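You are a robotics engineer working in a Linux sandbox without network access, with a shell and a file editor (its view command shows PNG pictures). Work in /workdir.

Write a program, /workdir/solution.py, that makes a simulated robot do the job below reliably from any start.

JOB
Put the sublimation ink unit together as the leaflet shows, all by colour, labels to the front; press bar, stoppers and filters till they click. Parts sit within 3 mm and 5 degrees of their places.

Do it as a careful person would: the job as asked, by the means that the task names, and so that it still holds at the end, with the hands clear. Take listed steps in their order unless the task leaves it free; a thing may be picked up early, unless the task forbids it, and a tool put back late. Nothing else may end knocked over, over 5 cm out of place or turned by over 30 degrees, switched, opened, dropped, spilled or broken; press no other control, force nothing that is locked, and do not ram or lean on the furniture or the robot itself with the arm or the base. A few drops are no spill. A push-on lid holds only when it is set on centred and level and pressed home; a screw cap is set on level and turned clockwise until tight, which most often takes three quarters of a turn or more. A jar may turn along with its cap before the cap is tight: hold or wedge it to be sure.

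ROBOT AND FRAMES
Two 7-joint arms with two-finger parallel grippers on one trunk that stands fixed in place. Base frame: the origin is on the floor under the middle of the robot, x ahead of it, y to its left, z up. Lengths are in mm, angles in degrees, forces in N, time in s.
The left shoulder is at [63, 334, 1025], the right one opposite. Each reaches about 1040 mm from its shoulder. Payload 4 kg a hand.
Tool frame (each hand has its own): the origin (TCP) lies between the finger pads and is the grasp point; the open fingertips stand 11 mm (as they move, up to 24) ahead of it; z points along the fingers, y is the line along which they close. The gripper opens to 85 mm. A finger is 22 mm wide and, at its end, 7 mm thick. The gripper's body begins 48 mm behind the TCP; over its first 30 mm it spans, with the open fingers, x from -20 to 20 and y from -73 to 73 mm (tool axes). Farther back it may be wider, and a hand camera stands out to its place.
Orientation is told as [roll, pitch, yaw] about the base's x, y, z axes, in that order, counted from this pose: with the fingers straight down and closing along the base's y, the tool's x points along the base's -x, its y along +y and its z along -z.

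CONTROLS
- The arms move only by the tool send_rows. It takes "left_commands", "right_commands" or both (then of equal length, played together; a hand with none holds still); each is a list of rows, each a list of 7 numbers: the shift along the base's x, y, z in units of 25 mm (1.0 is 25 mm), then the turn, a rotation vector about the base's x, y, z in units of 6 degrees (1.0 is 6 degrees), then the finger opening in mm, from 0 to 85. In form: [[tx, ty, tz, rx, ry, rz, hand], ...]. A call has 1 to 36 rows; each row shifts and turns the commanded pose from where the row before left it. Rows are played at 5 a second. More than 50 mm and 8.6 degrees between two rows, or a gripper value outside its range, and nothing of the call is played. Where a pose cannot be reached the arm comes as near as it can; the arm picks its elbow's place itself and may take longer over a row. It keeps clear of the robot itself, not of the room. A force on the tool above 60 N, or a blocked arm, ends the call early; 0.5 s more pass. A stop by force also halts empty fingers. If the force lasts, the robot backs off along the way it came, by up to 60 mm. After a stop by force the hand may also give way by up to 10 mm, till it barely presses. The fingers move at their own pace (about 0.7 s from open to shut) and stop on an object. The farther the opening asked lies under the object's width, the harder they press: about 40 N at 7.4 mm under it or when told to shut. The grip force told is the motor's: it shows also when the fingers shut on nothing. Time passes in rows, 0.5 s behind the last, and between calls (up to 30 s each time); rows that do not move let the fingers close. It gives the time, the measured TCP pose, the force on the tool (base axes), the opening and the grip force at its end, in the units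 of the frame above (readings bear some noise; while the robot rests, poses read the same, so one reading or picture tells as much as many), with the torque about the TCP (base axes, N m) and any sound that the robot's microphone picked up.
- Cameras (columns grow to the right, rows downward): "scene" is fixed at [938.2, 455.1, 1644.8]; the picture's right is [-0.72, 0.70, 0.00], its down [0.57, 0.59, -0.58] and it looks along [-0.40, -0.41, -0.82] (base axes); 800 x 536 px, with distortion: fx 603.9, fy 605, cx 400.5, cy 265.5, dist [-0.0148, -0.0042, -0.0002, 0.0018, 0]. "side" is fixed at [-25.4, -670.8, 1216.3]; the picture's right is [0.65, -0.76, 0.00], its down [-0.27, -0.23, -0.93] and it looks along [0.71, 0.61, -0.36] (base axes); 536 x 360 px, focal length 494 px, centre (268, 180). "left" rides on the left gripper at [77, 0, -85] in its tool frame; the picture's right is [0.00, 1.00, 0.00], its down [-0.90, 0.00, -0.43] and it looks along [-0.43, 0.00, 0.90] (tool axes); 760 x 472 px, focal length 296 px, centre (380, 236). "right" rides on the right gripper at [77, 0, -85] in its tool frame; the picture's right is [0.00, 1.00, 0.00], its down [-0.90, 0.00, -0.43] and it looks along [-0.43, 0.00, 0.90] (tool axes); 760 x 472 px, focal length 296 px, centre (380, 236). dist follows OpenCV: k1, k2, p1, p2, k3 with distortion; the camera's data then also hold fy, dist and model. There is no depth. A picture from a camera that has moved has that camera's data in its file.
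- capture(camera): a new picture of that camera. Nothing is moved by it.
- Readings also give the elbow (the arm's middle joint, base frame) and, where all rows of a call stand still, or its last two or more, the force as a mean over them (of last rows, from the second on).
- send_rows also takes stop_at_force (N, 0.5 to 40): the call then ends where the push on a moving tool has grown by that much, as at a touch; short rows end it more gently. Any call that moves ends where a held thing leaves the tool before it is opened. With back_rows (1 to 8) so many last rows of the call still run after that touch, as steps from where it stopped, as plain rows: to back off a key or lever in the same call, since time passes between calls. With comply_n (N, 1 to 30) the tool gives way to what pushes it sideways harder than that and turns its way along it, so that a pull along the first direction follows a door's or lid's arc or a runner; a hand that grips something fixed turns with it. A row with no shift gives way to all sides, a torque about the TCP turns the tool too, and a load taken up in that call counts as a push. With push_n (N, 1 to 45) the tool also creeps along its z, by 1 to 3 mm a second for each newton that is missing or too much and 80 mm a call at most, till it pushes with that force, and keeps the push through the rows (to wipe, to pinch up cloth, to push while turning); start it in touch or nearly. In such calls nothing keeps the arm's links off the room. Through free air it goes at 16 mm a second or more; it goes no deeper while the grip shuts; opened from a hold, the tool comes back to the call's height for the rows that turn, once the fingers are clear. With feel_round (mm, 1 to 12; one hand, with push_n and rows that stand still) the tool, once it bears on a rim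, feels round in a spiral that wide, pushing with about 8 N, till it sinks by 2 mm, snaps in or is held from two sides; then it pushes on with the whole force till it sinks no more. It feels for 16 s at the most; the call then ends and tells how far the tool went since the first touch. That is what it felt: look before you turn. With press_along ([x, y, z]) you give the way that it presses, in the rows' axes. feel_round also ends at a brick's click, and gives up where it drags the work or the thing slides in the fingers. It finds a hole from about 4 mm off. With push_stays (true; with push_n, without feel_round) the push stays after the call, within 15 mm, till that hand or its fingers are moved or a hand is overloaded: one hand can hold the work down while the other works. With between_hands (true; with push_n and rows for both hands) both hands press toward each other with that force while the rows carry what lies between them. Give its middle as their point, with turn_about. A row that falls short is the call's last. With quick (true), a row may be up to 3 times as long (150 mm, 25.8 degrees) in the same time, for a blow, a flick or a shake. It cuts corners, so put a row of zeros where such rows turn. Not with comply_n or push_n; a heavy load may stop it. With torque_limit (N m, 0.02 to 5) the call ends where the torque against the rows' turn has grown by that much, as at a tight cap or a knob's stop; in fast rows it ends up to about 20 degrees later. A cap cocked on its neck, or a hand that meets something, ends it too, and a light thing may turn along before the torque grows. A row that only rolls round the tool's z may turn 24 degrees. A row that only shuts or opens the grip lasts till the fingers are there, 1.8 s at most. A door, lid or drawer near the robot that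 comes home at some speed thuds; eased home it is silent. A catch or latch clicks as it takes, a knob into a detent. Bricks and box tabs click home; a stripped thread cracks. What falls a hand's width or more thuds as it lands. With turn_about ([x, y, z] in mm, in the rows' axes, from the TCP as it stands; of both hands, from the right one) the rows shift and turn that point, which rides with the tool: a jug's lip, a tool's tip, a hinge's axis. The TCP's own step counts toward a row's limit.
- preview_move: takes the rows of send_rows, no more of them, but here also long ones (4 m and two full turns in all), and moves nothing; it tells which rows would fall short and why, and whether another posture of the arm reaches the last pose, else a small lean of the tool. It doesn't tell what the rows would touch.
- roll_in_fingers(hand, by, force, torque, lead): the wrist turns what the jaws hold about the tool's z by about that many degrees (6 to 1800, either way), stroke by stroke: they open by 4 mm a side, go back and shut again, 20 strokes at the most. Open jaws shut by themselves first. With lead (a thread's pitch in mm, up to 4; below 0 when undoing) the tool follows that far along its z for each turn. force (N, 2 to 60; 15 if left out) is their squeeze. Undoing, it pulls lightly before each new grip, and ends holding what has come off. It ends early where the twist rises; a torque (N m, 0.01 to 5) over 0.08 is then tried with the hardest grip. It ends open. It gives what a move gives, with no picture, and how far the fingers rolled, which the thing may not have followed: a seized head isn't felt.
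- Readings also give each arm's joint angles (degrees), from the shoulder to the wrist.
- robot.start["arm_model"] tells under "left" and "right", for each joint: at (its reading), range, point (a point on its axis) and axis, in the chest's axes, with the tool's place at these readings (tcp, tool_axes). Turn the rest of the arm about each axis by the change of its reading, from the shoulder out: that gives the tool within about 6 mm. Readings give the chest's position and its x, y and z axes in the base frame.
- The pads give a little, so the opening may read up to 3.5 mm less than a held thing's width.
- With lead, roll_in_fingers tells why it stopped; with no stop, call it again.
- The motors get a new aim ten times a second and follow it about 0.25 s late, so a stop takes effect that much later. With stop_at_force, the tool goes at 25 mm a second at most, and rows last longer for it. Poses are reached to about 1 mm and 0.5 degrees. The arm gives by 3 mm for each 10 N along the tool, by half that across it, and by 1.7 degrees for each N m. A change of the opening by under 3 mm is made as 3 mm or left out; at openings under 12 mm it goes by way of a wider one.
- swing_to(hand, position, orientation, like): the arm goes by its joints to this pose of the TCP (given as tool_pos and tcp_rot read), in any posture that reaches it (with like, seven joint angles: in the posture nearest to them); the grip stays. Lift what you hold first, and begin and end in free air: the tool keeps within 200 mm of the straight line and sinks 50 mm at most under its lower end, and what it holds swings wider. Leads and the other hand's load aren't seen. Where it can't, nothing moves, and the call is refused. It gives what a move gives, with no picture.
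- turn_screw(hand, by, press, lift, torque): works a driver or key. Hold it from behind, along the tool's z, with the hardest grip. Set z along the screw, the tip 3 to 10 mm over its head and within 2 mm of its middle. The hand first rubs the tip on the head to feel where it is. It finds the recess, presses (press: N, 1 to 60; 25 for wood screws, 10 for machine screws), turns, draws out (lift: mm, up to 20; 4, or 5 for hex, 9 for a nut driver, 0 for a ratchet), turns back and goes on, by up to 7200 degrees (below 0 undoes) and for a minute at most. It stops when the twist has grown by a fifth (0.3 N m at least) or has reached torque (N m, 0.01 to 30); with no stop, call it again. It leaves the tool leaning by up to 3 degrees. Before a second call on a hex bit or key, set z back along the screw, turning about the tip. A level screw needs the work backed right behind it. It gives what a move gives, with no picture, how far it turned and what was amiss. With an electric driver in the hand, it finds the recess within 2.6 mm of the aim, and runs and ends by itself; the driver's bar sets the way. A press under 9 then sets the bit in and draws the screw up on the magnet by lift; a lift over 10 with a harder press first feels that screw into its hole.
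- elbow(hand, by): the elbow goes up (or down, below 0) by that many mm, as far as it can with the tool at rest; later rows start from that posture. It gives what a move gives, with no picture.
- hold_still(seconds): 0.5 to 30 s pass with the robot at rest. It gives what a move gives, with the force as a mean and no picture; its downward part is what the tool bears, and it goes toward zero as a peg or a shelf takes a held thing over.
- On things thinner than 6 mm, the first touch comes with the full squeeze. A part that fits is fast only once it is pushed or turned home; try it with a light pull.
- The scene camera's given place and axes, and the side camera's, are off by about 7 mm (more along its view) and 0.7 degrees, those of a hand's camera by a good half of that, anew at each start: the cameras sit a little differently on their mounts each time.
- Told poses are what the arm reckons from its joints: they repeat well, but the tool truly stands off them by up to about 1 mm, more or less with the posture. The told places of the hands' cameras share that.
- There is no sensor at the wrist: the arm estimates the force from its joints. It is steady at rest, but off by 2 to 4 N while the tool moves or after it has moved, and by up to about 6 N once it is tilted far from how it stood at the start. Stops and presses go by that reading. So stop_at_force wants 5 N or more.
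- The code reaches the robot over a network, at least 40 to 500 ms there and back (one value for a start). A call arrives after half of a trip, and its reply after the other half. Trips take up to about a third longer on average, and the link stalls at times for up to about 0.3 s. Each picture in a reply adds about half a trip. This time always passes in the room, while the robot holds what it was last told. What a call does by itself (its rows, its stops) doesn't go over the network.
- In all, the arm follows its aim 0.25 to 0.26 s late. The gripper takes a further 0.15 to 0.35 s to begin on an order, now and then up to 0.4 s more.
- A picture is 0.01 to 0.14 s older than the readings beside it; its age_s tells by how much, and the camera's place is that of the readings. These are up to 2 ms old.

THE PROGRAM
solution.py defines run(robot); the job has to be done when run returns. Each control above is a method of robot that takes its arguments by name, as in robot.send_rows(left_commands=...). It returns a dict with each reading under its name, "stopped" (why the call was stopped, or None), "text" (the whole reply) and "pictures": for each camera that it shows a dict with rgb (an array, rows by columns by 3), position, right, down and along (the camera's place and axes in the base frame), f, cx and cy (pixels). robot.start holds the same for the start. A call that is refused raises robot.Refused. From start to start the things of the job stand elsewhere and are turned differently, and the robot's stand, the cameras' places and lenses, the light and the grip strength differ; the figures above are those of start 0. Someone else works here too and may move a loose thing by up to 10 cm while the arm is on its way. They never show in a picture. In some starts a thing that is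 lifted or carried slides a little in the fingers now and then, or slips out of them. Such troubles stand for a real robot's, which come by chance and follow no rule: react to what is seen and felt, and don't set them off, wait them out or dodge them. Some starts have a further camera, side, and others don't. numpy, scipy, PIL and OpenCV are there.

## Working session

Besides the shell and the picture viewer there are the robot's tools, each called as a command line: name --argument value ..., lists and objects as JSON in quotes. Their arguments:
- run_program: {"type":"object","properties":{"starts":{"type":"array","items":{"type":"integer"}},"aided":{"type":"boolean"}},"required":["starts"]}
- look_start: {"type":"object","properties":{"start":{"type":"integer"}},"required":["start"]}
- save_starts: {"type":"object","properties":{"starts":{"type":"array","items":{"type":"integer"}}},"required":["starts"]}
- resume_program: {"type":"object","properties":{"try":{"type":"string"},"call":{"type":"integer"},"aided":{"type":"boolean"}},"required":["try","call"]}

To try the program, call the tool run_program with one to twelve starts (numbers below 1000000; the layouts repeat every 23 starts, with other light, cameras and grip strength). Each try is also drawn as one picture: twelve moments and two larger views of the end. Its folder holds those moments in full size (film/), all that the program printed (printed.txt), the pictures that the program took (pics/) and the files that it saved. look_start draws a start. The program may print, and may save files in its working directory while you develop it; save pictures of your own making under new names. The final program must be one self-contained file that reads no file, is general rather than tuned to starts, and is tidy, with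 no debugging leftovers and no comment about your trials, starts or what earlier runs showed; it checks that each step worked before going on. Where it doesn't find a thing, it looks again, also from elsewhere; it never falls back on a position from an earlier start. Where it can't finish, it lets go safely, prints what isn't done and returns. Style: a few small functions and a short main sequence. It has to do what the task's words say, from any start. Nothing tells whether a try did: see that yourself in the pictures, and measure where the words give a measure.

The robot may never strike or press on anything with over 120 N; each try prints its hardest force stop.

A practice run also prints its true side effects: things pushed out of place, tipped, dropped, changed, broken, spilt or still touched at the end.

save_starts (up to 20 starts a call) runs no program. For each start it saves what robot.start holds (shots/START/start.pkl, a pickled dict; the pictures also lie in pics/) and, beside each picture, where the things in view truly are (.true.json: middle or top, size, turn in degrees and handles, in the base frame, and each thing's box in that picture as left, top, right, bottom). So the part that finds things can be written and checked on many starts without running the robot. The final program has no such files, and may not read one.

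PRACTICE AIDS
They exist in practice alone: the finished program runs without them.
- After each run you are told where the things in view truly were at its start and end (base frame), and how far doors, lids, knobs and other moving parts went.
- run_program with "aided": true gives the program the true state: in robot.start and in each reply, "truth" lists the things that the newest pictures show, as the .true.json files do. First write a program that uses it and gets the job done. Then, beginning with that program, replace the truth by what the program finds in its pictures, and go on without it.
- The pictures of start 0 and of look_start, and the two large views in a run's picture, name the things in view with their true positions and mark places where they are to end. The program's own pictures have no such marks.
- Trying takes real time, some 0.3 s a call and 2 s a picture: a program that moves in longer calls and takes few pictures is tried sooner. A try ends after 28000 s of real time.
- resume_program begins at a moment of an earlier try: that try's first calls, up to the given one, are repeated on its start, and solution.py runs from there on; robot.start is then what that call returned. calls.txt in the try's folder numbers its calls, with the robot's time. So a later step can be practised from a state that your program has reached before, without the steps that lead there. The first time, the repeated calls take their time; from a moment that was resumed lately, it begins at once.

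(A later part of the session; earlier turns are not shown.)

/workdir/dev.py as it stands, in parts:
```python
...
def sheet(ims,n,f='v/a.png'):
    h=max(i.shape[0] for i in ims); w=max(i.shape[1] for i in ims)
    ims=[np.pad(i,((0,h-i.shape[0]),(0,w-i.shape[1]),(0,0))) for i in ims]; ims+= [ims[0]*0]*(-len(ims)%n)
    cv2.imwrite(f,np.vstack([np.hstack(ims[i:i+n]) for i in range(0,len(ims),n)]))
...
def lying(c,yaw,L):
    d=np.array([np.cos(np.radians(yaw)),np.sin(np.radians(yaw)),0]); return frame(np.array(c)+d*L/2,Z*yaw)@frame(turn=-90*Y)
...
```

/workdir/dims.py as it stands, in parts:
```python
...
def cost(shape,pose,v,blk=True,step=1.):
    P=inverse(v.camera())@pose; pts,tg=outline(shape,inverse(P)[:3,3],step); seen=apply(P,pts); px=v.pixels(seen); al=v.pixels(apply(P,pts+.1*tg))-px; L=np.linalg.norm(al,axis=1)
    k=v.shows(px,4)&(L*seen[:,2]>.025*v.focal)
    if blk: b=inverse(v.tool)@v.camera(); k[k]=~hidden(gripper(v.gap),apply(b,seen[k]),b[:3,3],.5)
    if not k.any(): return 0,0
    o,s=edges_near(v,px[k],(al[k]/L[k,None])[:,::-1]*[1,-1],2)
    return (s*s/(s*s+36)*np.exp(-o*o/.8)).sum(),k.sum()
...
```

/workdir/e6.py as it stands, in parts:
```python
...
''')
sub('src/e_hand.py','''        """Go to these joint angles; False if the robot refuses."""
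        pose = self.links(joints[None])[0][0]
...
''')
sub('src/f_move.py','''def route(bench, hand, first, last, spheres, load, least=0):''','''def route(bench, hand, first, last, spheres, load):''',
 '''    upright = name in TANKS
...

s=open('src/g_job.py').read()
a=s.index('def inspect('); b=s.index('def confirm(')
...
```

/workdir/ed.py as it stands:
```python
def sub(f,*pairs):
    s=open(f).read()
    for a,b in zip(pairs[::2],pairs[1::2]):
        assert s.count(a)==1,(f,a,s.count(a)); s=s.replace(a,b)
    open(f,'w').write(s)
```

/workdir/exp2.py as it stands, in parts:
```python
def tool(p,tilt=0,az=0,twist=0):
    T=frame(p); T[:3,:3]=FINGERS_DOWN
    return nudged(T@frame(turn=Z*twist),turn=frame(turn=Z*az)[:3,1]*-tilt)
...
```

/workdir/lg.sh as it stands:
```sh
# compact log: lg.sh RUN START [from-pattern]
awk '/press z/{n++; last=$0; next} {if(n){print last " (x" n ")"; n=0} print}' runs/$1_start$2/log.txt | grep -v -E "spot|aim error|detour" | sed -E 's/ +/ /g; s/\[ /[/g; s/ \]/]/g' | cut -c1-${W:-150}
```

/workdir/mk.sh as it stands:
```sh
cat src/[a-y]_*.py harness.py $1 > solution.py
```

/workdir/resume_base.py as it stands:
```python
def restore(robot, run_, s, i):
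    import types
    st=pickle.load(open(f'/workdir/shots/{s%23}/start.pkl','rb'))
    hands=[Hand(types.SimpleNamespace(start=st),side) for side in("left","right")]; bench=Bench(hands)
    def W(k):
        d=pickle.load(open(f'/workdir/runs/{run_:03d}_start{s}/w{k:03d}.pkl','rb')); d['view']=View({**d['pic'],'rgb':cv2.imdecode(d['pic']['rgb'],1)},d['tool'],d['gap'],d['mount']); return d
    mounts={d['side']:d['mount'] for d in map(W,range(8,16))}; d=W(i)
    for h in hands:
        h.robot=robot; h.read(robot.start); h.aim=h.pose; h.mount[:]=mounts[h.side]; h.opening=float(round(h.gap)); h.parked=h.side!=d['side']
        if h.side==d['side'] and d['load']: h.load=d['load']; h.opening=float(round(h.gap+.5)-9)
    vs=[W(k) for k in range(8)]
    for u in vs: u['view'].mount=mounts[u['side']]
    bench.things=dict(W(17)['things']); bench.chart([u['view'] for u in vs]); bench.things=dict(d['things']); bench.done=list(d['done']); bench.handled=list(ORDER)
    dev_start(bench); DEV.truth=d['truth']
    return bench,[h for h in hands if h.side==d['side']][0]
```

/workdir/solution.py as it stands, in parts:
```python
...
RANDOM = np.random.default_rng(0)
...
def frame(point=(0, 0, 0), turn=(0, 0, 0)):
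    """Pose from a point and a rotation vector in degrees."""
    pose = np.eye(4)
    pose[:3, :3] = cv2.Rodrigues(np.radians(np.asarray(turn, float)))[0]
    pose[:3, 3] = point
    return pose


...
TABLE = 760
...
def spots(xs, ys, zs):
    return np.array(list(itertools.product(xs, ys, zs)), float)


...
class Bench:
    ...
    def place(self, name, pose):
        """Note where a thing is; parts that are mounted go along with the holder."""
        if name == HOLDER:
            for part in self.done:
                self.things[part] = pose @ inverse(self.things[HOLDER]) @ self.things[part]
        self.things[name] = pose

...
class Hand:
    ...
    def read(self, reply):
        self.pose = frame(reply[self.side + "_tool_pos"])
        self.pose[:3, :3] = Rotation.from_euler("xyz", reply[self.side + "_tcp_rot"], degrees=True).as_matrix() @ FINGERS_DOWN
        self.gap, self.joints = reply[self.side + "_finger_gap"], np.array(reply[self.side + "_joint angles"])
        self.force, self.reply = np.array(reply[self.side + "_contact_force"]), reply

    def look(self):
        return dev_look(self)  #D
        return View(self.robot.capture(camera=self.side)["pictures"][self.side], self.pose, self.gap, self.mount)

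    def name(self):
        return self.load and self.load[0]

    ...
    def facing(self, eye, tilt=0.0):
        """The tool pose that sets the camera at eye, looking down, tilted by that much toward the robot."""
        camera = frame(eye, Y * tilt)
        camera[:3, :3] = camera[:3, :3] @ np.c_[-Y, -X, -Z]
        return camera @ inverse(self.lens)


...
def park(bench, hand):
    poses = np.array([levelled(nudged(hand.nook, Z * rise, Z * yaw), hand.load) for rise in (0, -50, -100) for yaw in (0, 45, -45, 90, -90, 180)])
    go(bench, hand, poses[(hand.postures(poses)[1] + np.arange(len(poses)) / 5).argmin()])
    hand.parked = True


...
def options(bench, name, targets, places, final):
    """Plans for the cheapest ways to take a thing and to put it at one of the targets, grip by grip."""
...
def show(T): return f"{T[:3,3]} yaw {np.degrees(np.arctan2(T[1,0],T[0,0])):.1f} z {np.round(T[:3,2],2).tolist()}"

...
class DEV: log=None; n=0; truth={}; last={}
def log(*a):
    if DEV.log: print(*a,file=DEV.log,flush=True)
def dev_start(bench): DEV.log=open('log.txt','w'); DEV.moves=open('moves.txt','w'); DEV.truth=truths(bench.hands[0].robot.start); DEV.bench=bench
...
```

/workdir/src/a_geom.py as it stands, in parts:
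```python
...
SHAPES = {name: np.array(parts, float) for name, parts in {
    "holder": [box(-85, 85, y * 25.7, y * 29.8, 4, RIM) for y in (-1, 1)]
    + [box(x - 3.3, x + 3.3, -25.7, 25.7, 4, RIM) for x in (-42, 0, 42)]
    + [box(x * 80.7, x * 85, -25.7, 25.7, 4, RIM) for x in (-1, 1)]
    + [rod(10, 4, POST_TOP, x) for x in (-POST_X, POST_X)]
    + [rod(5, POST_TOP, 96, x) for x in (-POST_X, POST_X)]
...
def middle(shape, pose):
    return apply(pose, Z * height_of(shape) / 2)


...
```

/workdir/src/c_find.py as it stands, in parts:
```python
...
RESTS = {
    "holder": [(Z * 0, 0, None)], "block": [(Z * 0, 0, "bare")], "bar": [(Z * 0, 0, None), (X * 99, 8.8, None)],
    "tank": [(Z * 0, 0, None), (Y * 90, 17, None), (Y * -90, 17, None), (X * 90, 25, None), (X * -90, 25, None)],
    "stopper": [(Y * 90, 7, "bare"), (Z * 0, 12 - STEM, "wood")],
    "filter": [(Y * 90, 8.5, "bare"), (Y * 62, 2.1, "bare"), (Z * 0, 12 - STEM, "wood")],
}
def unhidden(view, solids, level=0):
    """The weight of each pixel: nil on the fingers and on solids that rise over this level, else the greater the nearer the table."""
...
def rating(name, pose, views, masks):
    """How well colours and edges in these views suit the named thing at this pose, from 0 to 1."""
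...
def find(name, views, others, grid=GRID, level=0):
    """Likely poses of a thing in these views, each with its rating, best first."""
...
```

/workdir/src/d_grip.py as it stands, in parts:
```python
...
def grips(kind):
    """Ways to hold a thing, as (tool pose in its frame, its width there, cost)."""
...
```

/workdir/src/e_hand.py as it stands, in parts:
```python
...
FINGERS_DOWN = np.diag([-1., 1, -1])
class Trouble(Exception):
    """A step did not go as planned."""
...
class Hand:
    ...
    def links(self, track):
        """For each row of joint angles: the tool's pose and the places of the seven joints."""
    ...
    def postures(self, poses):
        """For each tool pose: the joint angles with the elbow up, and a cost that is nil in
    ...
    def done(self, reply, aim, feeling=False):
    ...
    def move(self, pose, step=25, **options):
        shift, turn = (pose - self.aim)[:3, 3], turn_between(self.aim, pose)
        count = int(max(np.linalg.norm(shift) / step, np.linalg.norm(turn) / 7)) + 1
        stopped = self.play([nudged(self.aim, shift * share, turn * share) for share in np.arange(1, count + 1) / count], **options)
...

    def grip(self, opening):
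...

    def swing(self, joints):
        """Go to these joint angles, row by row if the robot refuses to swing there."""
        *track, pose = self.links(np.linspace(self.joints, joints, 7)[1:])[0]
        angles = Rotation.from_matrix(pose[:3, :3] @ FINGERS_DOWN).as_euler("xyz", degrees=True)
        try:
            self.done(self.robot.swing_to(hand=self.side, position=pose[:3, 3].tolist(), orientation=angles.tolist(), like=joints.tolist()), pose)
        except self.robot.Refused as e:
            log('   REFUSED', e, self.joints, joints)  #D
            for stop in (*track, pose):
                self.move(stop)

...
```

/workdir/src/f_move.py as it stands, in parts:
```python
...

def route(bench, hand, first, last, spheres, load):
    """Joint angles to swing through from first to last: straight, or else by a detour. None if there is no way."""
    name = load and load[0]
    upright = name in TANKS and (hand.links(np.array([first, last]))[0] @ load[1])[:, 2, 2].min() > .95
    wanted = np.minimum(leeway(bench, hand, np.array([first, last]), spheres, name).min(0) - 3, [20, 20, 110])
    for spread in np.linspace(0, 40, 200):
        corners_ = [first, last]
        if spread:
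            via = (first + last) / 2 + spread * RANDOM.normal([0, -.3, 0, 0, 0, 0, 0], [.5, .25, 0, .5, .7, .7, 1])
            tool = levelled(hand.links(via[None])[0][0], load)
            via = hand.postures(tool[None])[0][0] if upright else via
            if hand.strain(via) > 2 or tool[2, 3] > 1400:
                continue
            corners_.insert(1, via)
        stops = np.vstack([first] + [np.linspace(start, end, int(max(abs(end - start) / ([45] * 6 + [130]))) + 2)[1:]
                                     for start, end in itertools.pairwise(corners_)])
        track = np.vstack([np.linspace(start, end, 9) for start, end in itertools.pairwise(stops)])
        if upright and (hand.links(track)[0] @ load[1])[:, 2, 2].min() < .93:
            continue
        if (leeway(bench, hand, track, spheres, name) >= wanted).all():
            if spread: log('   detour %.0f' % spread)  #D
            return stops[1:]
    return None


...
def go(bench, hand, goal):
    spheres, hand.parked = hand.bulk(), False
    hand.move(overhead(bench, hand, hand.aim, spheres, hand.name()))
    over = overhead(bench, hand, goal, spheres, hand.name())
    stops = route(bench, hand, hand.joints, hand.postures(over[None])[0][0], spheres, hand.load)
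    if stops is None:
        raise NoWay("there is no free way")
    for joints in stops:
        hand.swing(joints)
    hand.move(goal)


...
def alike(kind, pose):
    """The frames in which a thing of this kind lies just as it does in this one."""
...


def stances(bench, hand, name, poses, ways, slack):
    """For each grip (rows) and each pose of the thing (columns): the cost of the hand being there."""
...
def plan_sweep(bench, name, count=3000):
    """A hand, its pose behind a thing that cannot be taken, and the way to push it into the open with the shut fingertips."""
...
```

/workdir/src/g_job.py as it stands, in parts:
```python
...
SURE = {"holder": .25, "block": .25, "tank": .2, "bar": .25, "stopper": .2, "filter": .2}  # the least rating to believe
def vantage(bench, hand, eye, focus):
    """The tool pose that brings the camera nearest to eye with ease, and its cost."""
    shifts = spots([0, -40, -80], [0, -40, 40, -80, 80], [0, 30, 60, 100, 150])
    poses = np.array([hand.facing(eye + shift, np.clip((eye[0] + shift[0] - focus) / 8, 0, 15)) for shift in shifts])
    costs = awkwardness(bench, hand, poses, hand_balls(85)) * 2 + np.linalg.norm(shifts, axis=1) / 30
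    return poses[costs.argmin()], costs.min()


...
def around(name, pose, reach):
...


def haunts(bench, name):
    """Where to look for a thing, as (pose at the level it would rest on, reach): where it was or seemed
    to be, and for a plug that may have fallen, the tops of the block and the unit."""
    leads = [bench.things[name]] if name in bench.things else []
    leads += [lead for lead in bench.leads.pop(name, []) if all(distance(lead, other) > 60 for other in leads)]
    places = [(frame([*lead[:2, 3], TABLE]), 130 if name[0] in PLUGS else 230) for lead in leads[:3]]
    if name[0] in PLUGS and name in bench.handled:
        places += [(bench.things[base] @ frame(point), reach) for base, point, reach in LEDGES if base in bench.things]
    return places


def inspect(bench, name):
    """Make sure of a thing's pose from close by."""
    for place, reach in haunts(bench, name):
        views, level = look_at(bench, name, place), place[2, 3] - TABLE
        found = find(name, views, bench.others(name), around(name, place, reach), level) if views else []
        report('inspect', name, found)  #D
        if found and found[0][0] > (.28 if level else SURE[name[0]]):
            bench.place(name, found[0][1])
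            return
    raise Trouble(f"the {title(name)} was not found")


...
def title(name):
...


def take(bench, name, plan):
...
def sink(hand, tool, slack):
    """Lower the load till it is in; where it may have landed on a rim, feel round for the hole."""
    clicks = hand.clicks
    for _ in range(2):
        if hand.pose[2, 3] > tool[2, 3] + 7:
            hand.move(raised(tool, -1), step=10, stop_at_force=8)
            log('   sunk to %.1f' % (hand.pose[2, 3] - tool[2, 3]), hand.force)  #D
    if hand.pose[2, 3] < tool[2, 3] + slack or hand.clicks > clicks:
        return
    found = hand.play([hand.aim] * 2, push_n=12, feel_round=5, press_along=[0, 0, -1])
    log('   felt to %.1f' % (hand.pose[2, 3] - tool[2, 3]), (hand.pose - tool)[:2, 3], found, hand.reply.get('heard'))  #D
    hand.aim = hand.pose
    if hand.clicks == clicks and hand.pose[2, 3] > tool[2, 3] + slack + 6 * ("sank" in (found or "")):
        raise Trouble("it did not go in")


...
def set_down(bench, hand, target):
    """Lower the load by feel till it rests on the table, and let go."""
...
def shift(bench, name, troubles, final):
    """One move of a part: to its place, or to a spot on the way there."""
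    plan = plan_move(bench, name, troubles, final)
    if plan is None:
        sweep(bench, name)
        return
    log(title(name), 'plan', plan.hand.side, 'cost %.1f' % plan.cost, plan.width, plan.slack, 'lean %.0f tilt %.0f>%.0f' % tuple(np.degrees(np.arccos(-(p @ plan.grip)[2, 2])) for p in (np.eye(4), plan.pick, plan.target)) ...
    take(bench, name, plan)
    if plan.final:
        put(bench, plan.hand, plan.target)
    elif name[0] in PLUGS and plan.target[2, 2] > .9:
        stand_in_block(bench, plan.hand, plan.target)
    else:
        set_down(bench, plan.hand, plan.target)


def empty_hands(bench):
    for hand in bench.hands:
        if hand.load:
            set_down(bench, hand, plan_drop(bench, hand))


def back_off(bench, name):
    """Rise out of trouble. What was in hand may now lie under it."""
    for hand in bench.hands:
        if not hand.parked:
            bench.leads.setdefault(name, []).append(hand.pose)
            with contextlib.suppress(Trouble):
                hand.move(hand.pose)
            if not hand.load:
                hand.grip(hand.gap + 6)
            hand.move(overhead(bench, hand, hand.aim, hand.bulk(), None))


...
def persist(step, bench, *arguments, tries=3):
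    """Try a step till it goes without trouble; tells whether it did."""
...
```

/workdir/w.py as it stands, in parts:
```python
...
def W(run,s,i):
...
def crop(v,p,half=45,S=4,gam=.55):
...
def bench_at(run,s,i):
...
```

```bash
cd /workdir && export OMP_NUM_THREADS=1 OPENBLAS_NUM_THREADS=1 && cat > /tmp/e.py <<'E'
import sys; sys.path.insert(0,'/workdir')
from ed import sub
sub('src/e_hand.py','''    def swing(self, joints):
        """Go to these joint angles, row by row if the robot refuses to swing there."""
        *track, pose = self.links(np.linspace(self.joints, joints, 7)[1:])[0]
        angles = Rotation.from_matrix(pose[:3, :3] @ FINGERS_DOWN).as_euler("xyz", degrees=True)
        try:
            self.done(self.robot.swing_to(hand=self.side, position=pose[:3, 3].tolist(), orientation=angles.tolist(), like=joints.tolist()), pose)
''','''    def reach(self, pose, joints):
        angles = Rotation.from_matrix(pose[:3, :3] @ FINGERS_DOWN).as_euler("xyz", degrees=True)
        self.done(self.robot.swing_to(hand=self.side, position=pose[:3, 3].tolist(), orientation=angles.tolist(), like=joints.tolist()), pose)

    def settle(self):
        """Make the pose at which the tool stands the commanded one, whatever that was."""
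        with contextlib.suppress(self.robot.Refused):
            self.reach(self.pose, self.joints)

    def swing(self, joints):
        """Go to these joint angles, row by row if the robot refuses to swing there."""
        *track, pose = self.links(np.linspace(self.joints, joints, 7)[1:])[0]
        try:
            self.reach(pose, joints)
''')
sub('src/g_job.py','''    clicks = hand.clicks
    for _ in range(2):
        if hand.pose[2, 3] > tool[2, 3] + 7:
''','''    clicks, free = hand.clicks, hand.force[2]
    for _ in range(2):
        if hand.pose[2, 3] > tool[2, 3] + (slack if hand.force[2] < free + 3 else 7):
''','''    hand.aim = hand.pose
    if hand.clicks == clicks and hand.pose[2, 3] > tool[2, 3] + slack + 6 * ("sank" in (found or "")):
        raise Trouble("it did not go in")
''','''    high = hand.pose[2, 3] > tool[2, 3] + slack + (6 if "sank" in (found or "") else 1.2)
    hand.settle()
    if high and hand.clicks == clicks:
        raise Trouble("it did not go in")
''','''            with contextlib.suppress(Trouble):
                hand.move(hand.pose)
            if not hand.load:
                hand.grip(hand.gap + 6)''','''            with contextlib.suppress(Trouble):
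                hand.settle()
                hand.grip(hand.opening if hand.load else hand.gap + 6)''',
"np.degrees(np.arccos(-(p @ plan.grip)[2, 2]))","np.degrees(np.arccos(np.clip(-(p @ plan.grip)[2, 2], -1, 1)))")
sub('src/f_move.py','''def route(bench, hand, first, last, spheres, load):''','''def route(bench, hand, first, last, spheres, load, rounds=1):''',
'''    for spread in np.linspace(0, 40, 200):''','''    for spread in np.tile(np.linspace(0, 40, 200), rounds):''',
'''hand.postures(over[None])[0][0], spheres, hand.load)''','''hand.postures(over[None])[0][0], spheres, hand.load, rounds=6)''')
E
python /tmp/e.py && cat > k41.py <<'E'
from w import *
b=bench_at(26,126,110); n=('filter','cyan'); b.clutter=[]
ways=grips('filter')
for y in (-100,60,330):
  for yaw in (0,45,90,180):
    row=[]
    for x in (850,900,950,1000,1030):
        b.things[n]=lying([x,y,768.5],yaw,30)
        c=min(stances(b,h,n,alike('filter',b.things[n]),ways,12).min() for h in b.hands)
        try: plan_sweep(b,n); s='s'
        except Trouble: s='-'
        row.append('%.0f%s'%(c,s))
    print(y,yaw,row)
E
python k41.py
```

```text
-100 0 ['0s', '0s', '0s', '0s', '1-']
-100 45 ['0s', '0s', '0s', '2-', 'inf-']
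-100 90 ['0s', '0s', '0s', '0s', 'inf-']
-100 180 ['0s', '0s', '0s', 'infs', 'inf-']
60 0 ['0s', '0s', '0s', '1-', '3-']
60 45 ['1s', '0s', '0s', 'inf-', 'inf-']
60 90 ['0s', '0s', '0s', '1-', 'inf-']
60 180 ['1s', '1s', '1s', 'inf-', 'inf-']
330 0 ['0s', '0s', '0s', '0s', '0-']
330 45 ['0s', '0s', '1s', 'infs', 'inf-']
330 90 ['0s', '0s', '0s', '0s', '0s']
330 180 ['0s', '0s', '0s', '1s', 'infs']
```

```bash
cd /workdir && export OMP_NUM_THREADS=1 OPENBLAS_NUM_THREADS=1 && cat > /tmp/e.py <<'E'
import sys; sys.path.insert(0,'/workdir')
from ed import sub
sub('src/g_job.py','''    """The tool pose that brings the camera nearest to eye with ease, and its cost."""
    shifts = spots([0, -40, -80], [0, -40, 40, -80, 80], [0, 30, 60, 100, 150])
    poses = np.array([hand.facing(eye + shift, np.clip((eye[0] + shift[0] - focus) / 8, 0, 15)) for shift in shifts])
''','''    """The tool pose that brings the camera nearest to eye with ease, and its cost. The back of the table is looked at aslant."""
    shifts, slant = spots([0, -40, -80], [0, -40, 40, -80, 80], [0, 30, 60, 100, 150]), max(focus - 820, 0) / 5
    eye = eye - X * (eye[2] - TABLE) * np.tan(np.radians(slant))
    poses = np.array([hand.facing(eye + shift, np.clip((eye[0] + shift[0] - focus) / 8, 0, 15) - slant) for shift in shifts])
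''','''def haunts(bench, name):
    """Where to look for a thing, as (pose at the level it would rest on, reach): where it was or seemed
    to be, and for a plug that may have fallen, the tops of the block and the unit."""
''','''def haunts(bench, name, troubles):
    """Where to look for a thing, as (pose at the level it would rest on, reach): where it was or seemed to be,
    and for a plug that may have fallen, the tops of the block and the unit, and at last the back of the table."""
''','''if base in bench.things]
    return places
''','''if base in bench.things]
        places += [(frame([950, y, TABLE]), 130) for y in np.arange(bench.wall - 120, -250, -210) if troubles > 1]
    return places
''','''def inspect(bench, name):''','''def inspect(bench, name, troubles=0):''','''in haunts(bench, name):''','''in haunts(bench, name, troubles):''',
'''    empty_hands(bench)
    inspect(bench, name)''','''    empty_hands(bench)
    inspect(bench, name, troubles)''')
E
python /tmp/e.py && cat > x_b.py <<'E'

def strand(bench, name, spot):
    inspect(bench, name); ways = grips(name[0])
    targets = np.concatenate([alike(name[0], frame([*spot, TABLE + 9], Z * yaw) @ frame(turn=Y * 90)) for yaw in RANDOM.uniform(0, 360, 3)])
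    free = copy.copy(bench); free.clutter = [c for c in bench.clutter if c[0] > 900]
    plan = min(options(bench, name, targets, [stances(free, hand, name, targets, ways, 12) for hand in bench.hands], False), key=lambda p: p.cost)
    before = bench.things[name]; take(bench, name, plan); set_down(bench, plan.hand, plan.target); plan.hand.look()
    log('stranded', title(name), show(DEV.truth[name]))
    bench.things.pop(name); bench.leads[name] = []; park(bench, plan.hand)

def run(robot):
    bench = Bench([Hand(robot, side) for side in ("left", "right")])
    dev_start(bench)
    persist(survey, bench)
    for n, spot in ((('filter', 'cyan'), (1000, 330)), (('stopper', 'magenta'), (930, 160)), (('filter', 'yellow'), (950, 20))):
        try:
            strand(bench, n, spot)
            inspect(bench, n, 3); shift(bench, n, 0, False); inspect(bench, n); log('fetched', show(DEV.truth[n]))
        except Trouble as e: log('TROUBLE', title(n), e); back_off(bench, n); empty_hands(bench)
    persist(withdraw, bench)
E
sh mk.sh x_b.py && python -c "import ast;ast.parse(open('solution.py').read())"
```

```text
(no output)
```

run_program --starts '[126,119]' --aided true

```text
start 126: the program ran to its end; ended at 841 s after 512 calls; force stops 0; side effects: none; picture: runs/028_start126/film.png
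truly, at the start (base frame, mm): ink tank holder middle [722.0, 154.0, 808.0], turned -80.0 degrees; cyan ink tank middle [582.0, 355.0, 804.0], turned -89.0 degrees; magenta ink tank middle [752.0, 482.0, 804.0], turned -25.0 degrees; yellow ink tank middle [701.0, 355.0, 804.0], turned -34.0 degrees; black ink tank middle [582.0, 432.0, 804.0], turned 64.0 degrees; retaining bar middle [584.0, 204.0, 779.0], turned -55.0 degrees; cyan fill stopper middle [667.0, -19.0, 767.0], turned -167.0 degrees; magenta fill stopper middle [640.0, -66.0, 767.0], turned -110.0 degrees; yellow fill stopper middle [517.0, -141.0, 767.0], turned -113.0 degrees; black fill stopper middle [511.0, -103.0, 767.0], turned 180.0 degrees; cyan air filter middle [518.0, -46.0, 768.0], turned 49.0 degrees; magenta air filter middle [601.0, -68.0, 780.0], turned -90.0 degrees; yellow air filter middle [681.0, -82.0, 768.0], turned -121.0 degrees; black air filter middle [745.0, -74.0, 768.0], turned -24.0 degrees; plug block middle [580.0, -5.0, 766.0], turned -90.0 degrees; leaflet middle [693.0, -335.0, 893.0], turned -104.0 degrees
truly, at the end (base frame, mm): ink tank holder middle [722.0, 154.0, 808.0], turned -80.0 degrees; cyan ink tank middle [582.0, 355.0, 804.0], turned -89.0 degrees; magenta ink tank middle [752.0, 482.0, 804.0], turned -25.0 degrees; yellow ink tank middle [701.0, 355.0, 804.0], turned -34.0 degrees; black ink tank middle [582.0, 432.0, 804.0], turned 64.0 degrees; retaining bar middle [584.0, 204.0, 779.0], turned -55.0 degrees; cyan fill stopper middle [667.0, -19.0, 767.0], turned -167.0 degrees; magenta fill stopper middle [558.0, 130.0, 767.0], turned -90.0 degrees; yellow fill stopper middle [517.0, -141.0, 767.0], turned -113.0 degrees; black fill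 stopper middle [511.0, -103.0, 767.0], turned 180.0 degrees; cyan air filter middle [988.0, 333.0, 768.0], turned 86.0 degrees; magenta air filter middle [598.0, -74.0, 780.0], turned -91.0 degrees; yellow air filter middle [601.0, 53.0, 780.0], turned -170.0 degrees; black air filter middle [745.0, -74.0, 768.0], turned -24.0 degrees
truly, parts that move: sticky roll turns from 0 (shut) to 360 (open) degrees: 0 at the start, 0 to 4.2 on the way, 4 at the end

start 119: the program ran to its end; ended at 1075 s after 527 calls; force stops 0; side effects: none; picture: runs/028_start119/film.png
truly, at the start (base frame, mm): ink tank holder middle [784.0, 37.0, 808.0], turned -93.0 degrees; cyan ink tank middle [603.0, 246.0, 804.0], turned -72.0 degrees; magenta ink tank middle [781.0, 354.0, 804.0], turned -105.0 degrees; yellow ink tank middle [746.0, 231.0, 804.0], turned -21.0 degrees; black ink tank middle [630.0, 322.0, 804.0], turned 6.0 degrees; retaining bar middle [636.0, 103.0, 779.0], turned -68.0 degrees; cyan fill stopper middle [609.0, -126.0, 775.0], turned -90.0 degrees; magenta fill stopper middle [707.0, -68.0, 767.0], turned 32.0 degrees; yellow fill stopper middle [570.0, -109.0, 767.0], turned 12.0 degrees; black fill stopper middle [565.0, -176.0, 767.0], turned 110.0 degrees; cyan air filter middle [570.0, -77.0, 768.0], turned 43.0 degrees; magenta air filter middle [740.0, -163.0, 768.0], turned 138.0 degrees; yellow air filter middle [651.0, -42.0, 780.0], turned -90.0 degrees; black air filter middle [693.0, -161.0, 768.0], turned 107.0 degrees; plug block middle [630.0, -105.0, 766.0], turned -90.0 degrees; leaflet middle [729.0, -432.0, 893.0], turned -105.0 degrees
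truly, at the end (base frame, mm): ink tank holder middle [784.0, 37.0, 808.0], turned -93.0 degrees; cyan ink tank middle [603.0, 246.0, 804.0], turned -72.0 degrees; magenta ink tank middle [781.0, 354.0, 804.0], turned -105.0 degrees; yellow ink tank middle [746.0, 231.0, 804.0], turned -21.0 degrees; black ink tank middle [630.0, 322.0, 804.0], turned 6.0 degrees; retaining bar middle [636.0, 103.0, 779.0], turned -68.0 degrees; cyan fill stopper middle [609.0, -126.0, 775.0], turned -90.0 degrees; magenta fill stopper middle [919.0, 159.0, 767.0], turned -125.0 degrees; yellow fill stopper middle [570.0, -109.0, 767.0], turned 12.0 degrees; black fill stopper middle [565.0, -176.0, 767.0], turned 110.0 degrees; cyan air filter middle [1006.0, 317.0, 769.0], turned -164.0 degrees; magenta air filter middle [740.0, -163.0, 768.0], turned 138.0 degrees; yellow air filter middle [604.0, 27.0, 768.0], turned 76.0 degrees; black air filter middle [693.0, -161.0, 768.0], turned 107.0 degrees; window sash middle [392.0, 593.0, 1545.0], turned to 0.0 degrees (shut 0.0, open 80.0)
truly, parts that move: window sash turns from 0 (shut) to 80 (open) degrees: 0 at the start, 0 to 0 on the way, 0 at the end; sticky roll turns from 0 (shut) to 360 (open) degrees: 0 at the start, 0 to 0 on the way, 0 at the end
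```

```bash
cd /workdir && for d in $(ls -d runs/028*); do s=${d##*start}; echo == $s; W=150 sh lg.sh 028 $s | grep -v -E " hold "; done
```

```text
== 119
 w18 inspect cyan filter | 0.44 err [-0.2 1.1 0.5] 0.1
 w19 sighting cyan filter | 0.61 err [-1.5 0.6 1.4] 0.2 moved [-1.3 -0.5 0.9] 0.1
stranded cyan filter [991.6 312.9 769.] yaw -164.0 z [0.96, 0.28, 0.0]
 w23 inspect cyan filter
 w26 inspect cyan filter | 0.10 err [-244. -366.5 40.] 64.1 | 0.07 (440 85) | 0.06 (445 67)
 w29 inspect cyan filter | 0.09 err [-155.5 -170.8 86.5] 115.1 | 0.06 (243 178) | 0.05 (339 67)
 w31 inspect cyan filter | 0.20 err [-0.4 -0. -0.5] 88.9 | 0.16 (2 96) | 0.09 (3 109)
 w34 inspect cyan filter | 0.14 err [-125.3 -201.1 0.1] 141.0 | 0.12 (230 149) | 0.09 (250 113)
 w37 inspect cyan filter | 0.08 err [-83.1 -250.8 0.1] 143.9 | 0.06 (266 5) | 0.03 (270 17)
TROUBLE cyan filter the cyan filter was not found
 w40 inspect magenta stopper | 0.53 err [-0.3 0.6 0.] 0.2
 w41 sighting magenta stopper | 0.48 err [-1.1 -1.2 1.1] 0.0 moved [-0.8 -1.7 1.1] 0.2
stranded magenta stopper [913.3 150.8 767.] yaw -125.0 z [0.57, 0.82, 0.0]
 w45 inspect magenta stopper
 w48 inspect magenta stopper | 0.07 err [-146.9 -219. 40.5] 56.0 | 0.06 (266 121) | 0.04 (278 22)
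 w51 inspect magenta stopper | 0.04 err [-41.3 6.3 87.] 57.4 | 0.01 (101 28) | 0.00 (213 143)
 w53 inspect magenta stopper | 0.09 err [7.6 81.3 0.] 76.4 | 0.06 (82 7) | 0.04 (77 121)
 w56 inspect magenta stopper | 0.20 err [-0.9 -0.5 0.] 90.1 | 0.16 (3 69) | 0.15 (3 114)
 w59 inspect magenta stopper
TROUBLE magenta stopper the magenta stopper was not found
 w62 inspect yellow filter | 0.27 err [-0.3 0.7 0.] 0.0
 w63 sighting yellow filter | 0.55 err [-0.1 0.7 -0.7] 0.0 moved [0.2 -0. -0.7] 0.0
stranded yellow filter [937.6 36.8 768.] yaw 80.0 z [-0.17, -0.98, 0.0]
 w67 inspect yellow filter | 0.08 err [-366.6 -128.3 12.5] 7.2 | 0.06 (392 49) | 0.04 (393 62)
 w70 inspect yellow filter | 0.14 err [-152.3 -83.2 41.] 3.7 | 0.10 (199 178) | 0.10 (207 178)
 w73 inspect yellow filter | 0.05 err [-192. 26.5 87.5] 86.2 | -0.03 (218 140) | -0.05 (224 9)
 w75 inspect yellow filter | 0.03 err [-27.7 222.9 1.1] 37.3 | 0.02 (219 89) | 0.02 (223 52)
 w78 inspect yellow filter | 0.11 err [-4. 4.2 1.1] 74.5 | 0.08 (6 62) | 0.03 (18 8)
 w81 inspect yellow filter | 0.45 err [-0.8 0.9 0.5] 89.9 | 0.14 (3 79) | 0.09 (2 65)
yellow filter plan left cost 74.4 17 12 lean 50 tilt 40>40 [616.7 22.9 768.5] t 969
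 w82 sighting yellow filter | 0.57 err [-0.8 -0.1 0.8] 90.3 moved [0. -1. 0.3] 0.4
 w85 inspect yellow filter | 0.46 err [-0.2 1. 0.5] 89.6 | 0.24 (2 82)
fetched [607.6 41.6 768.] yaw 76.0 z [-0.24, -0.97, 0.0]
== 126
 w18 inspect cyan filter | 0.41 err [-0.5 -0.4 0.5] 0.1 | 0.15 (3 30) | 0.06 (2 57)
 w19 sighting cyan filter | 0.53 err [-0.4 -1.2 0.3] 0.0 moved [0.1 -0.7 -0.2] 0.1
stranded cyan filter [989. 348. 768.] yaw 86.0 z [-0.07, -1.0, 0.0]
 w23 inspect cyan filter
 w26 inspect cyan filter | 0.10 err [-246.9 -268.5 41.] 151.5 | 0.06 (372 155) | 0.05 (383 157)
 w29 inspect cyan filter | 0.10 err [-187.1 -84.3 87.5] 5.7 | 0.08 (232 174) | 0.07 (229 154)
 w31 inspect cyan filter | 0.06 err [-1.7 8. 1.1] 45.1 | 0.05 (5 58) | 0.00 (258 95)
 w34 inspect cyan filter | 0.16 err [-106.9 -94.3 0.5] 0.3 | 0.16 (209 1) | 0.13 (208 28)
 w37 inspect cyan filter | 0.06 err [-133.8 -173.7 0.5] 117.8 | 0.05 (197 106) | 0.04 (207 105)
 w38 inspect cyan filter
TROUBLE cyan filter the cyan filter was not found
 w41 inspect magenta stopper | 0.52 err [-0.8 -0.5 0.] 0.1
 w42 sighting magenta stopper | 0.61 err [-1.4 -0.5 0.7] 0.3 moved [-0.6 0. 0.7] 0.1
stranded magenta stopper [926.5 147.9 767.] yaw -162.0 z [0.95, 0.31, 0.0]
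 w46 inspect magenta stopper
 w49 inspect magenta stopper | 0.09 err [-198.4 -91.8 40.5] 172.6 | 0.06 (246 54) | 0.05 (229 175)
 w52 inspect magenta stopper | -0.00 err [-267.6 52.4 87.] 94.7
 w54 inspect magenta stopper | 0.06 err [-106.4 187.4 0.] 101.9 | 0.06 (202 44) | 0.03 (204 39)
 w57 inspect magenta stopper | 0.53 err [-1.9 -0.7 0.] 88.0
magenta stopper plan left cost 117.8 20 6 lean 90 tilt 50>0 [546.1 130. 767.] t 530
 w58 sighting magenta stopper | 0.56 err [-1.7 -0.1 0.6] 88.6 moved [0.2 0.6 0.6] 0.6
 w61 inspect magenta stopper | 0.45 err [-1.7 -1. 0.] 90.3
fetched [558. 120. 767.] yaw -90.0 z [-0.0, 1.0, 0.0]
 w64 inspect yellow filter | 0.56 err [-0.8 -0.4 0.5] 0.4 | 0.28 (2 30)
 w65 sighting yellow filter | 0.55 err [-0.2 0.9 1.1] 0.1 moved [0.6 1.3 0.6] 0.5
stranded yellow filter [939.9 37.7 768.] yaw 79.0 z [-0.19, -0.98, 0.0]
 w69 inspect yellow filter
 w72 inspect yellow filter | 0.10 err [-216.5 5.9 41.] 167.1 | 0.08 (203 11) | 0.06 (211 41)
 w75 inspect yellow filter | 0.04 err [-257.6 135.4 87.5] 73.8 | 0.03 (305 45) | 0.00 (311 109)
 w77 inspect yellow filter | 0.01 err [-74.3 560.4 1.1] 151.8 | 0.01 (565 149) | 0.01 (570 87)
 w80 inspect yellow filter | 0.03 err [57.4 313.1 1.1] 143.7 | 0.01 (319 176) | 0.00 (174 7)
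 w83 inspect yellow filter | 0.55 err [-1.5 -1.2 0.5] 90.6 | 0.31 (4 101) | 0.29 (2 82)
yellow filter plan left cost 12.5 17 12 lean 35 tilt 55>35 [599.6 57.3 767.5] t 768
 w84 sighting yellow filter | 0.57 err [-1.4 -0.7 0.] 90.5 moved [0.2 0.5 -0.5] 0.0
 w85 sighting block | 0.85 err [-2.3 -0.9 0.] 0.1 moved [-2.1 -0.1 0.] 1.3
 w86 sighting block | 0.83 err [-1.9 -0.6 -0.1] 0.0 moved [0.3 0.3 -0.1] 0.1
 sunk to -0.5 [0.6 1.4 1.2]
 w89 inspect yellow filter | 0.24 err [-1.3 -1. 0.] 0.0
fetched [601. 53. 765.] yaw -170.0 z [0.0, 0.0, 1.0]
```

```bash
cd /workdir && export OMP_NUM_THREADS=1 OPENBLAS_NUM_THREADS=1 && cat > k42.py <<'E'
from w import *
ims=[]
for s,n,ws in ((126,('filter','cyan'),(30,31,33)),(119,('filter','cyan'),(30,31,33)),(119,('stopper','magenta'),(54,55,56))):
    for i in ws:
        v=W(28,s,i); ims.append(crop(v,middle(SHAPES[n[0]],v.truth[n]),half=60,S=2,gam=.8)); print(s,i,v.told[:3,3].round())
sheet(ims,6)
E
python k42.py
```

```text
126 30 [883. 350. 965.]
126 31 [735. 436. 995.]
126 33 [746. 260. 964.]
119 30 [873. 245. 964.]
119 31 [748. 347. 964.]
119 33 [761. 157. 964.]
119 54 [863.  30. 959.]
119 55 [757. 161. 989.]
119 56 [871. 287. 960.]
```

View /workdir/v/a.png

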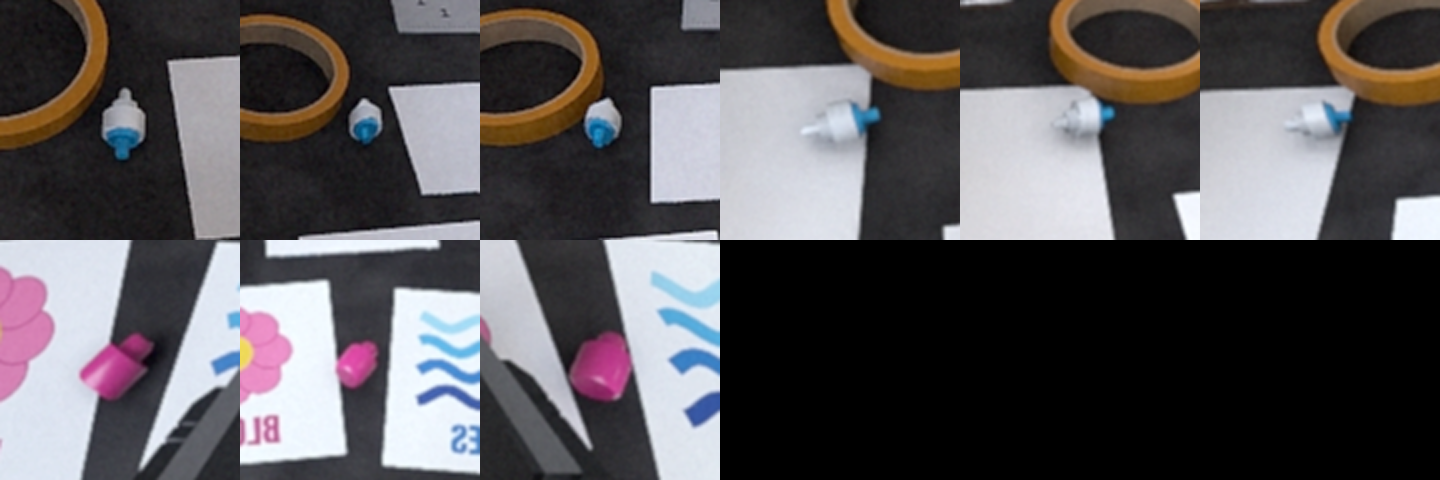

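```bash
cd /workdir && export OMP_NUM_THREADS=1 OPENBLAS_NUM_THREADS=1 && cat > k43.py <<'E'
from w import *
dev.DEBUG=True
for s,n,ws in ((126,('filter','cyan'),(30,31)),(119,('filter','cyan'),(30,31)),(119,('stopper','magenta'),(54,55,56))):
    V=[W(28,s,i) for i in ws]; t=V[0].truth[n].copy(); t[2,3]=TABLE+RESTS[n[0]][0][1]
    masks=[unhidden(v,[]) for v in V]; print(s,n,'true',show(t)); print(' ->',rating(n,t,V,masks))
    find(n,V,[],around(n,frame([950,V[0].told[1,3]+100,TABLE]),130))
E
python k43.py | cut -c1-170
```

```text
126 ('filter', 'cyan') true [989.  348.  768.5] yaw 86.0 z [-0.07, -1.0, 0.0]
[0.46, 0.0, 0.65, 0.21] -> 0.021692944435358602
[0.4, 0.99, 0.57, 0.05]    ('filter', 'cyan') [997.  349.  768.5] yaw -140.0 z [-0.77, -0.64, 0.0] 0.17 rating 0.03
[0.63, 0.98, 0.54, 0.22]    ('filter', 'cyan') [1001.   342.   768.5] yaw -151.6 z [-0.88, -0.48, 0.0] 0.14 rating 0.15
[0.85, 0.65, 0.5, 0.21]    ('filter', 'cyan') [1004.   330.   762.1] yaw 173.7 z [-0.88, 0.1, 0.47] 0.13 rating 0.13
[0.73, 0.95, 0.59, 0.21]    ('filter', 'cyan') [1000.   320.   768.5] yaw 139.0 z [-0.75, 0.66, 0.0] 0.12 rating 0.16
[0.28, 0.0, 0.69, 0.0]    ('filter', 'cyan') [999.  579.  768.5] yaw 139.0 z [-0.75, 0.66, 0.0] 0.12 rating 0.00
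[0.78, 0.99, 0.5, 0.62]    ('filter', 'cyan') [1005.   330.   768.5] yaw 173.7 z [-0.99, 0.11, 0.0] 0.11 rating 0.45
119 ('filter', 'cyan') true [991.6 312.9 768.5] yaw -164.0 z [0.96, 0.28, 0.0]
[0.9, 0.0, 0.67, 0.05] -> 0.005077549041463726
[1.0, 0.93, 0.49, 0.25]    ('filter', 'cyan') [998.  330.  768.5] yaw -70.5 z [0.33, -0.94, 0.0] 0.20 rating 0.20
[1.0, 0.95, 0.37, 0.22]    ('filter', 'cyan') [1010.   331.   768.5] yaw -93.7 z [-0.06, -1.0, 0.0] 0.16 rating 0.16
[0.81, 0.99, 0.61, 0.12]    ('filter', 'cyan') [1005.   326.   762.1] yaw -93.7 z [-0.06, -0.88, 0.47] 0.15 rating 0.09
[0.92, 0.99, 0.54, 0.05]    ('filter', 'cyan') [989.  321.  762.1] yaw -47.3 z [0.6, -0.65, 0.47] 0.14 rating 0.04
[1.0, 0.99, 0.54, 0.1]    ('filter', 'cyan') [996.  325.  762.1] yaw -70.5 z [0.29, -0.83, 0.47] 0.13 rating 0.08
[0.93, 0.99, 0.64, 0.05]    ('filter', 'cyan') [992.  324.  768.5] yaw -47.3 z [0.68, -0.74, 0.0] 0.12 rating 0.04
119 ('stopper', 'magenta') true [913.3 150.8 767. ] yaw -125.0 z [0.57, 0.82, 0.0]
[0.72, 0.56, 0.04, -0.35] -> 0.0
[0.99, 0.65, 0.54, -0.02]    ('stopper', 'magenta') [926. 153. 767.] yaw 150.0 z [-0.87, 0.5, 0.0] 0.17 rating 0.20
[0.98, 0.52, 0.22, 0.32]    ('stopper', 'magenta') [906. 161. 767.] yaw -15.0 z [0.97, -0.26, 0.0] 0.17 rating 0.16
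[0.99, 0.64, 0.24, 0.14]    ('stopper', 'magenta') [911. 169. 767.] yaw -60.0 z [0.5, -0.87, 0.0] 0.12 rating 0.15
[0.8, 0.14, 0.19]    ('stopper', 'magenta') [903. 230. 765.] yaw 0.0 z [0.0, 0.0, 1.0] 0.11 rating 0.04
[0.87, 0.18, 0.1]    ('stopper', 'magenta') [901. 198. 765.] yaw 0.0 z [0.0, 0.0, 1.0] 0.10 rating 0.03
```

```bash
cd /workdir && cat > /tmp/e.py <<'E'
import sys; sys.path.insert(0,'/workdir')
from ed import sub
sub('src/g_job.py','''    """Make sure of a thing's pose from close by."""
''','''    """Make sure of a thing's pose from close by. After several troubles, the likeliest pose has to do."""
    best, pose = 0, None
''','''        if found and found[0][0] > (.28 if level else SURE[name[0]]):
            bench.place(name, found[0][1])
            return
    raise Trouble(f"the {title(name)} was not found")
''','''        share = found[0][0] / (.28 if level else SURE[name[0]]) if found else 0
        if share > best:
            best, pose = share, found[0][1]
        if best > 1:
            break
    if best < (.75 if troubles > 2 else 1):
        raise Trouble(f"the {title(name)} was not found")
    bench.place(name, pose)
''')
E
python /tmp/e.py && sh mk.sh && python -c "import ast;ast.parse(open('solution.py').read())"
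```

```text
(no output)
```

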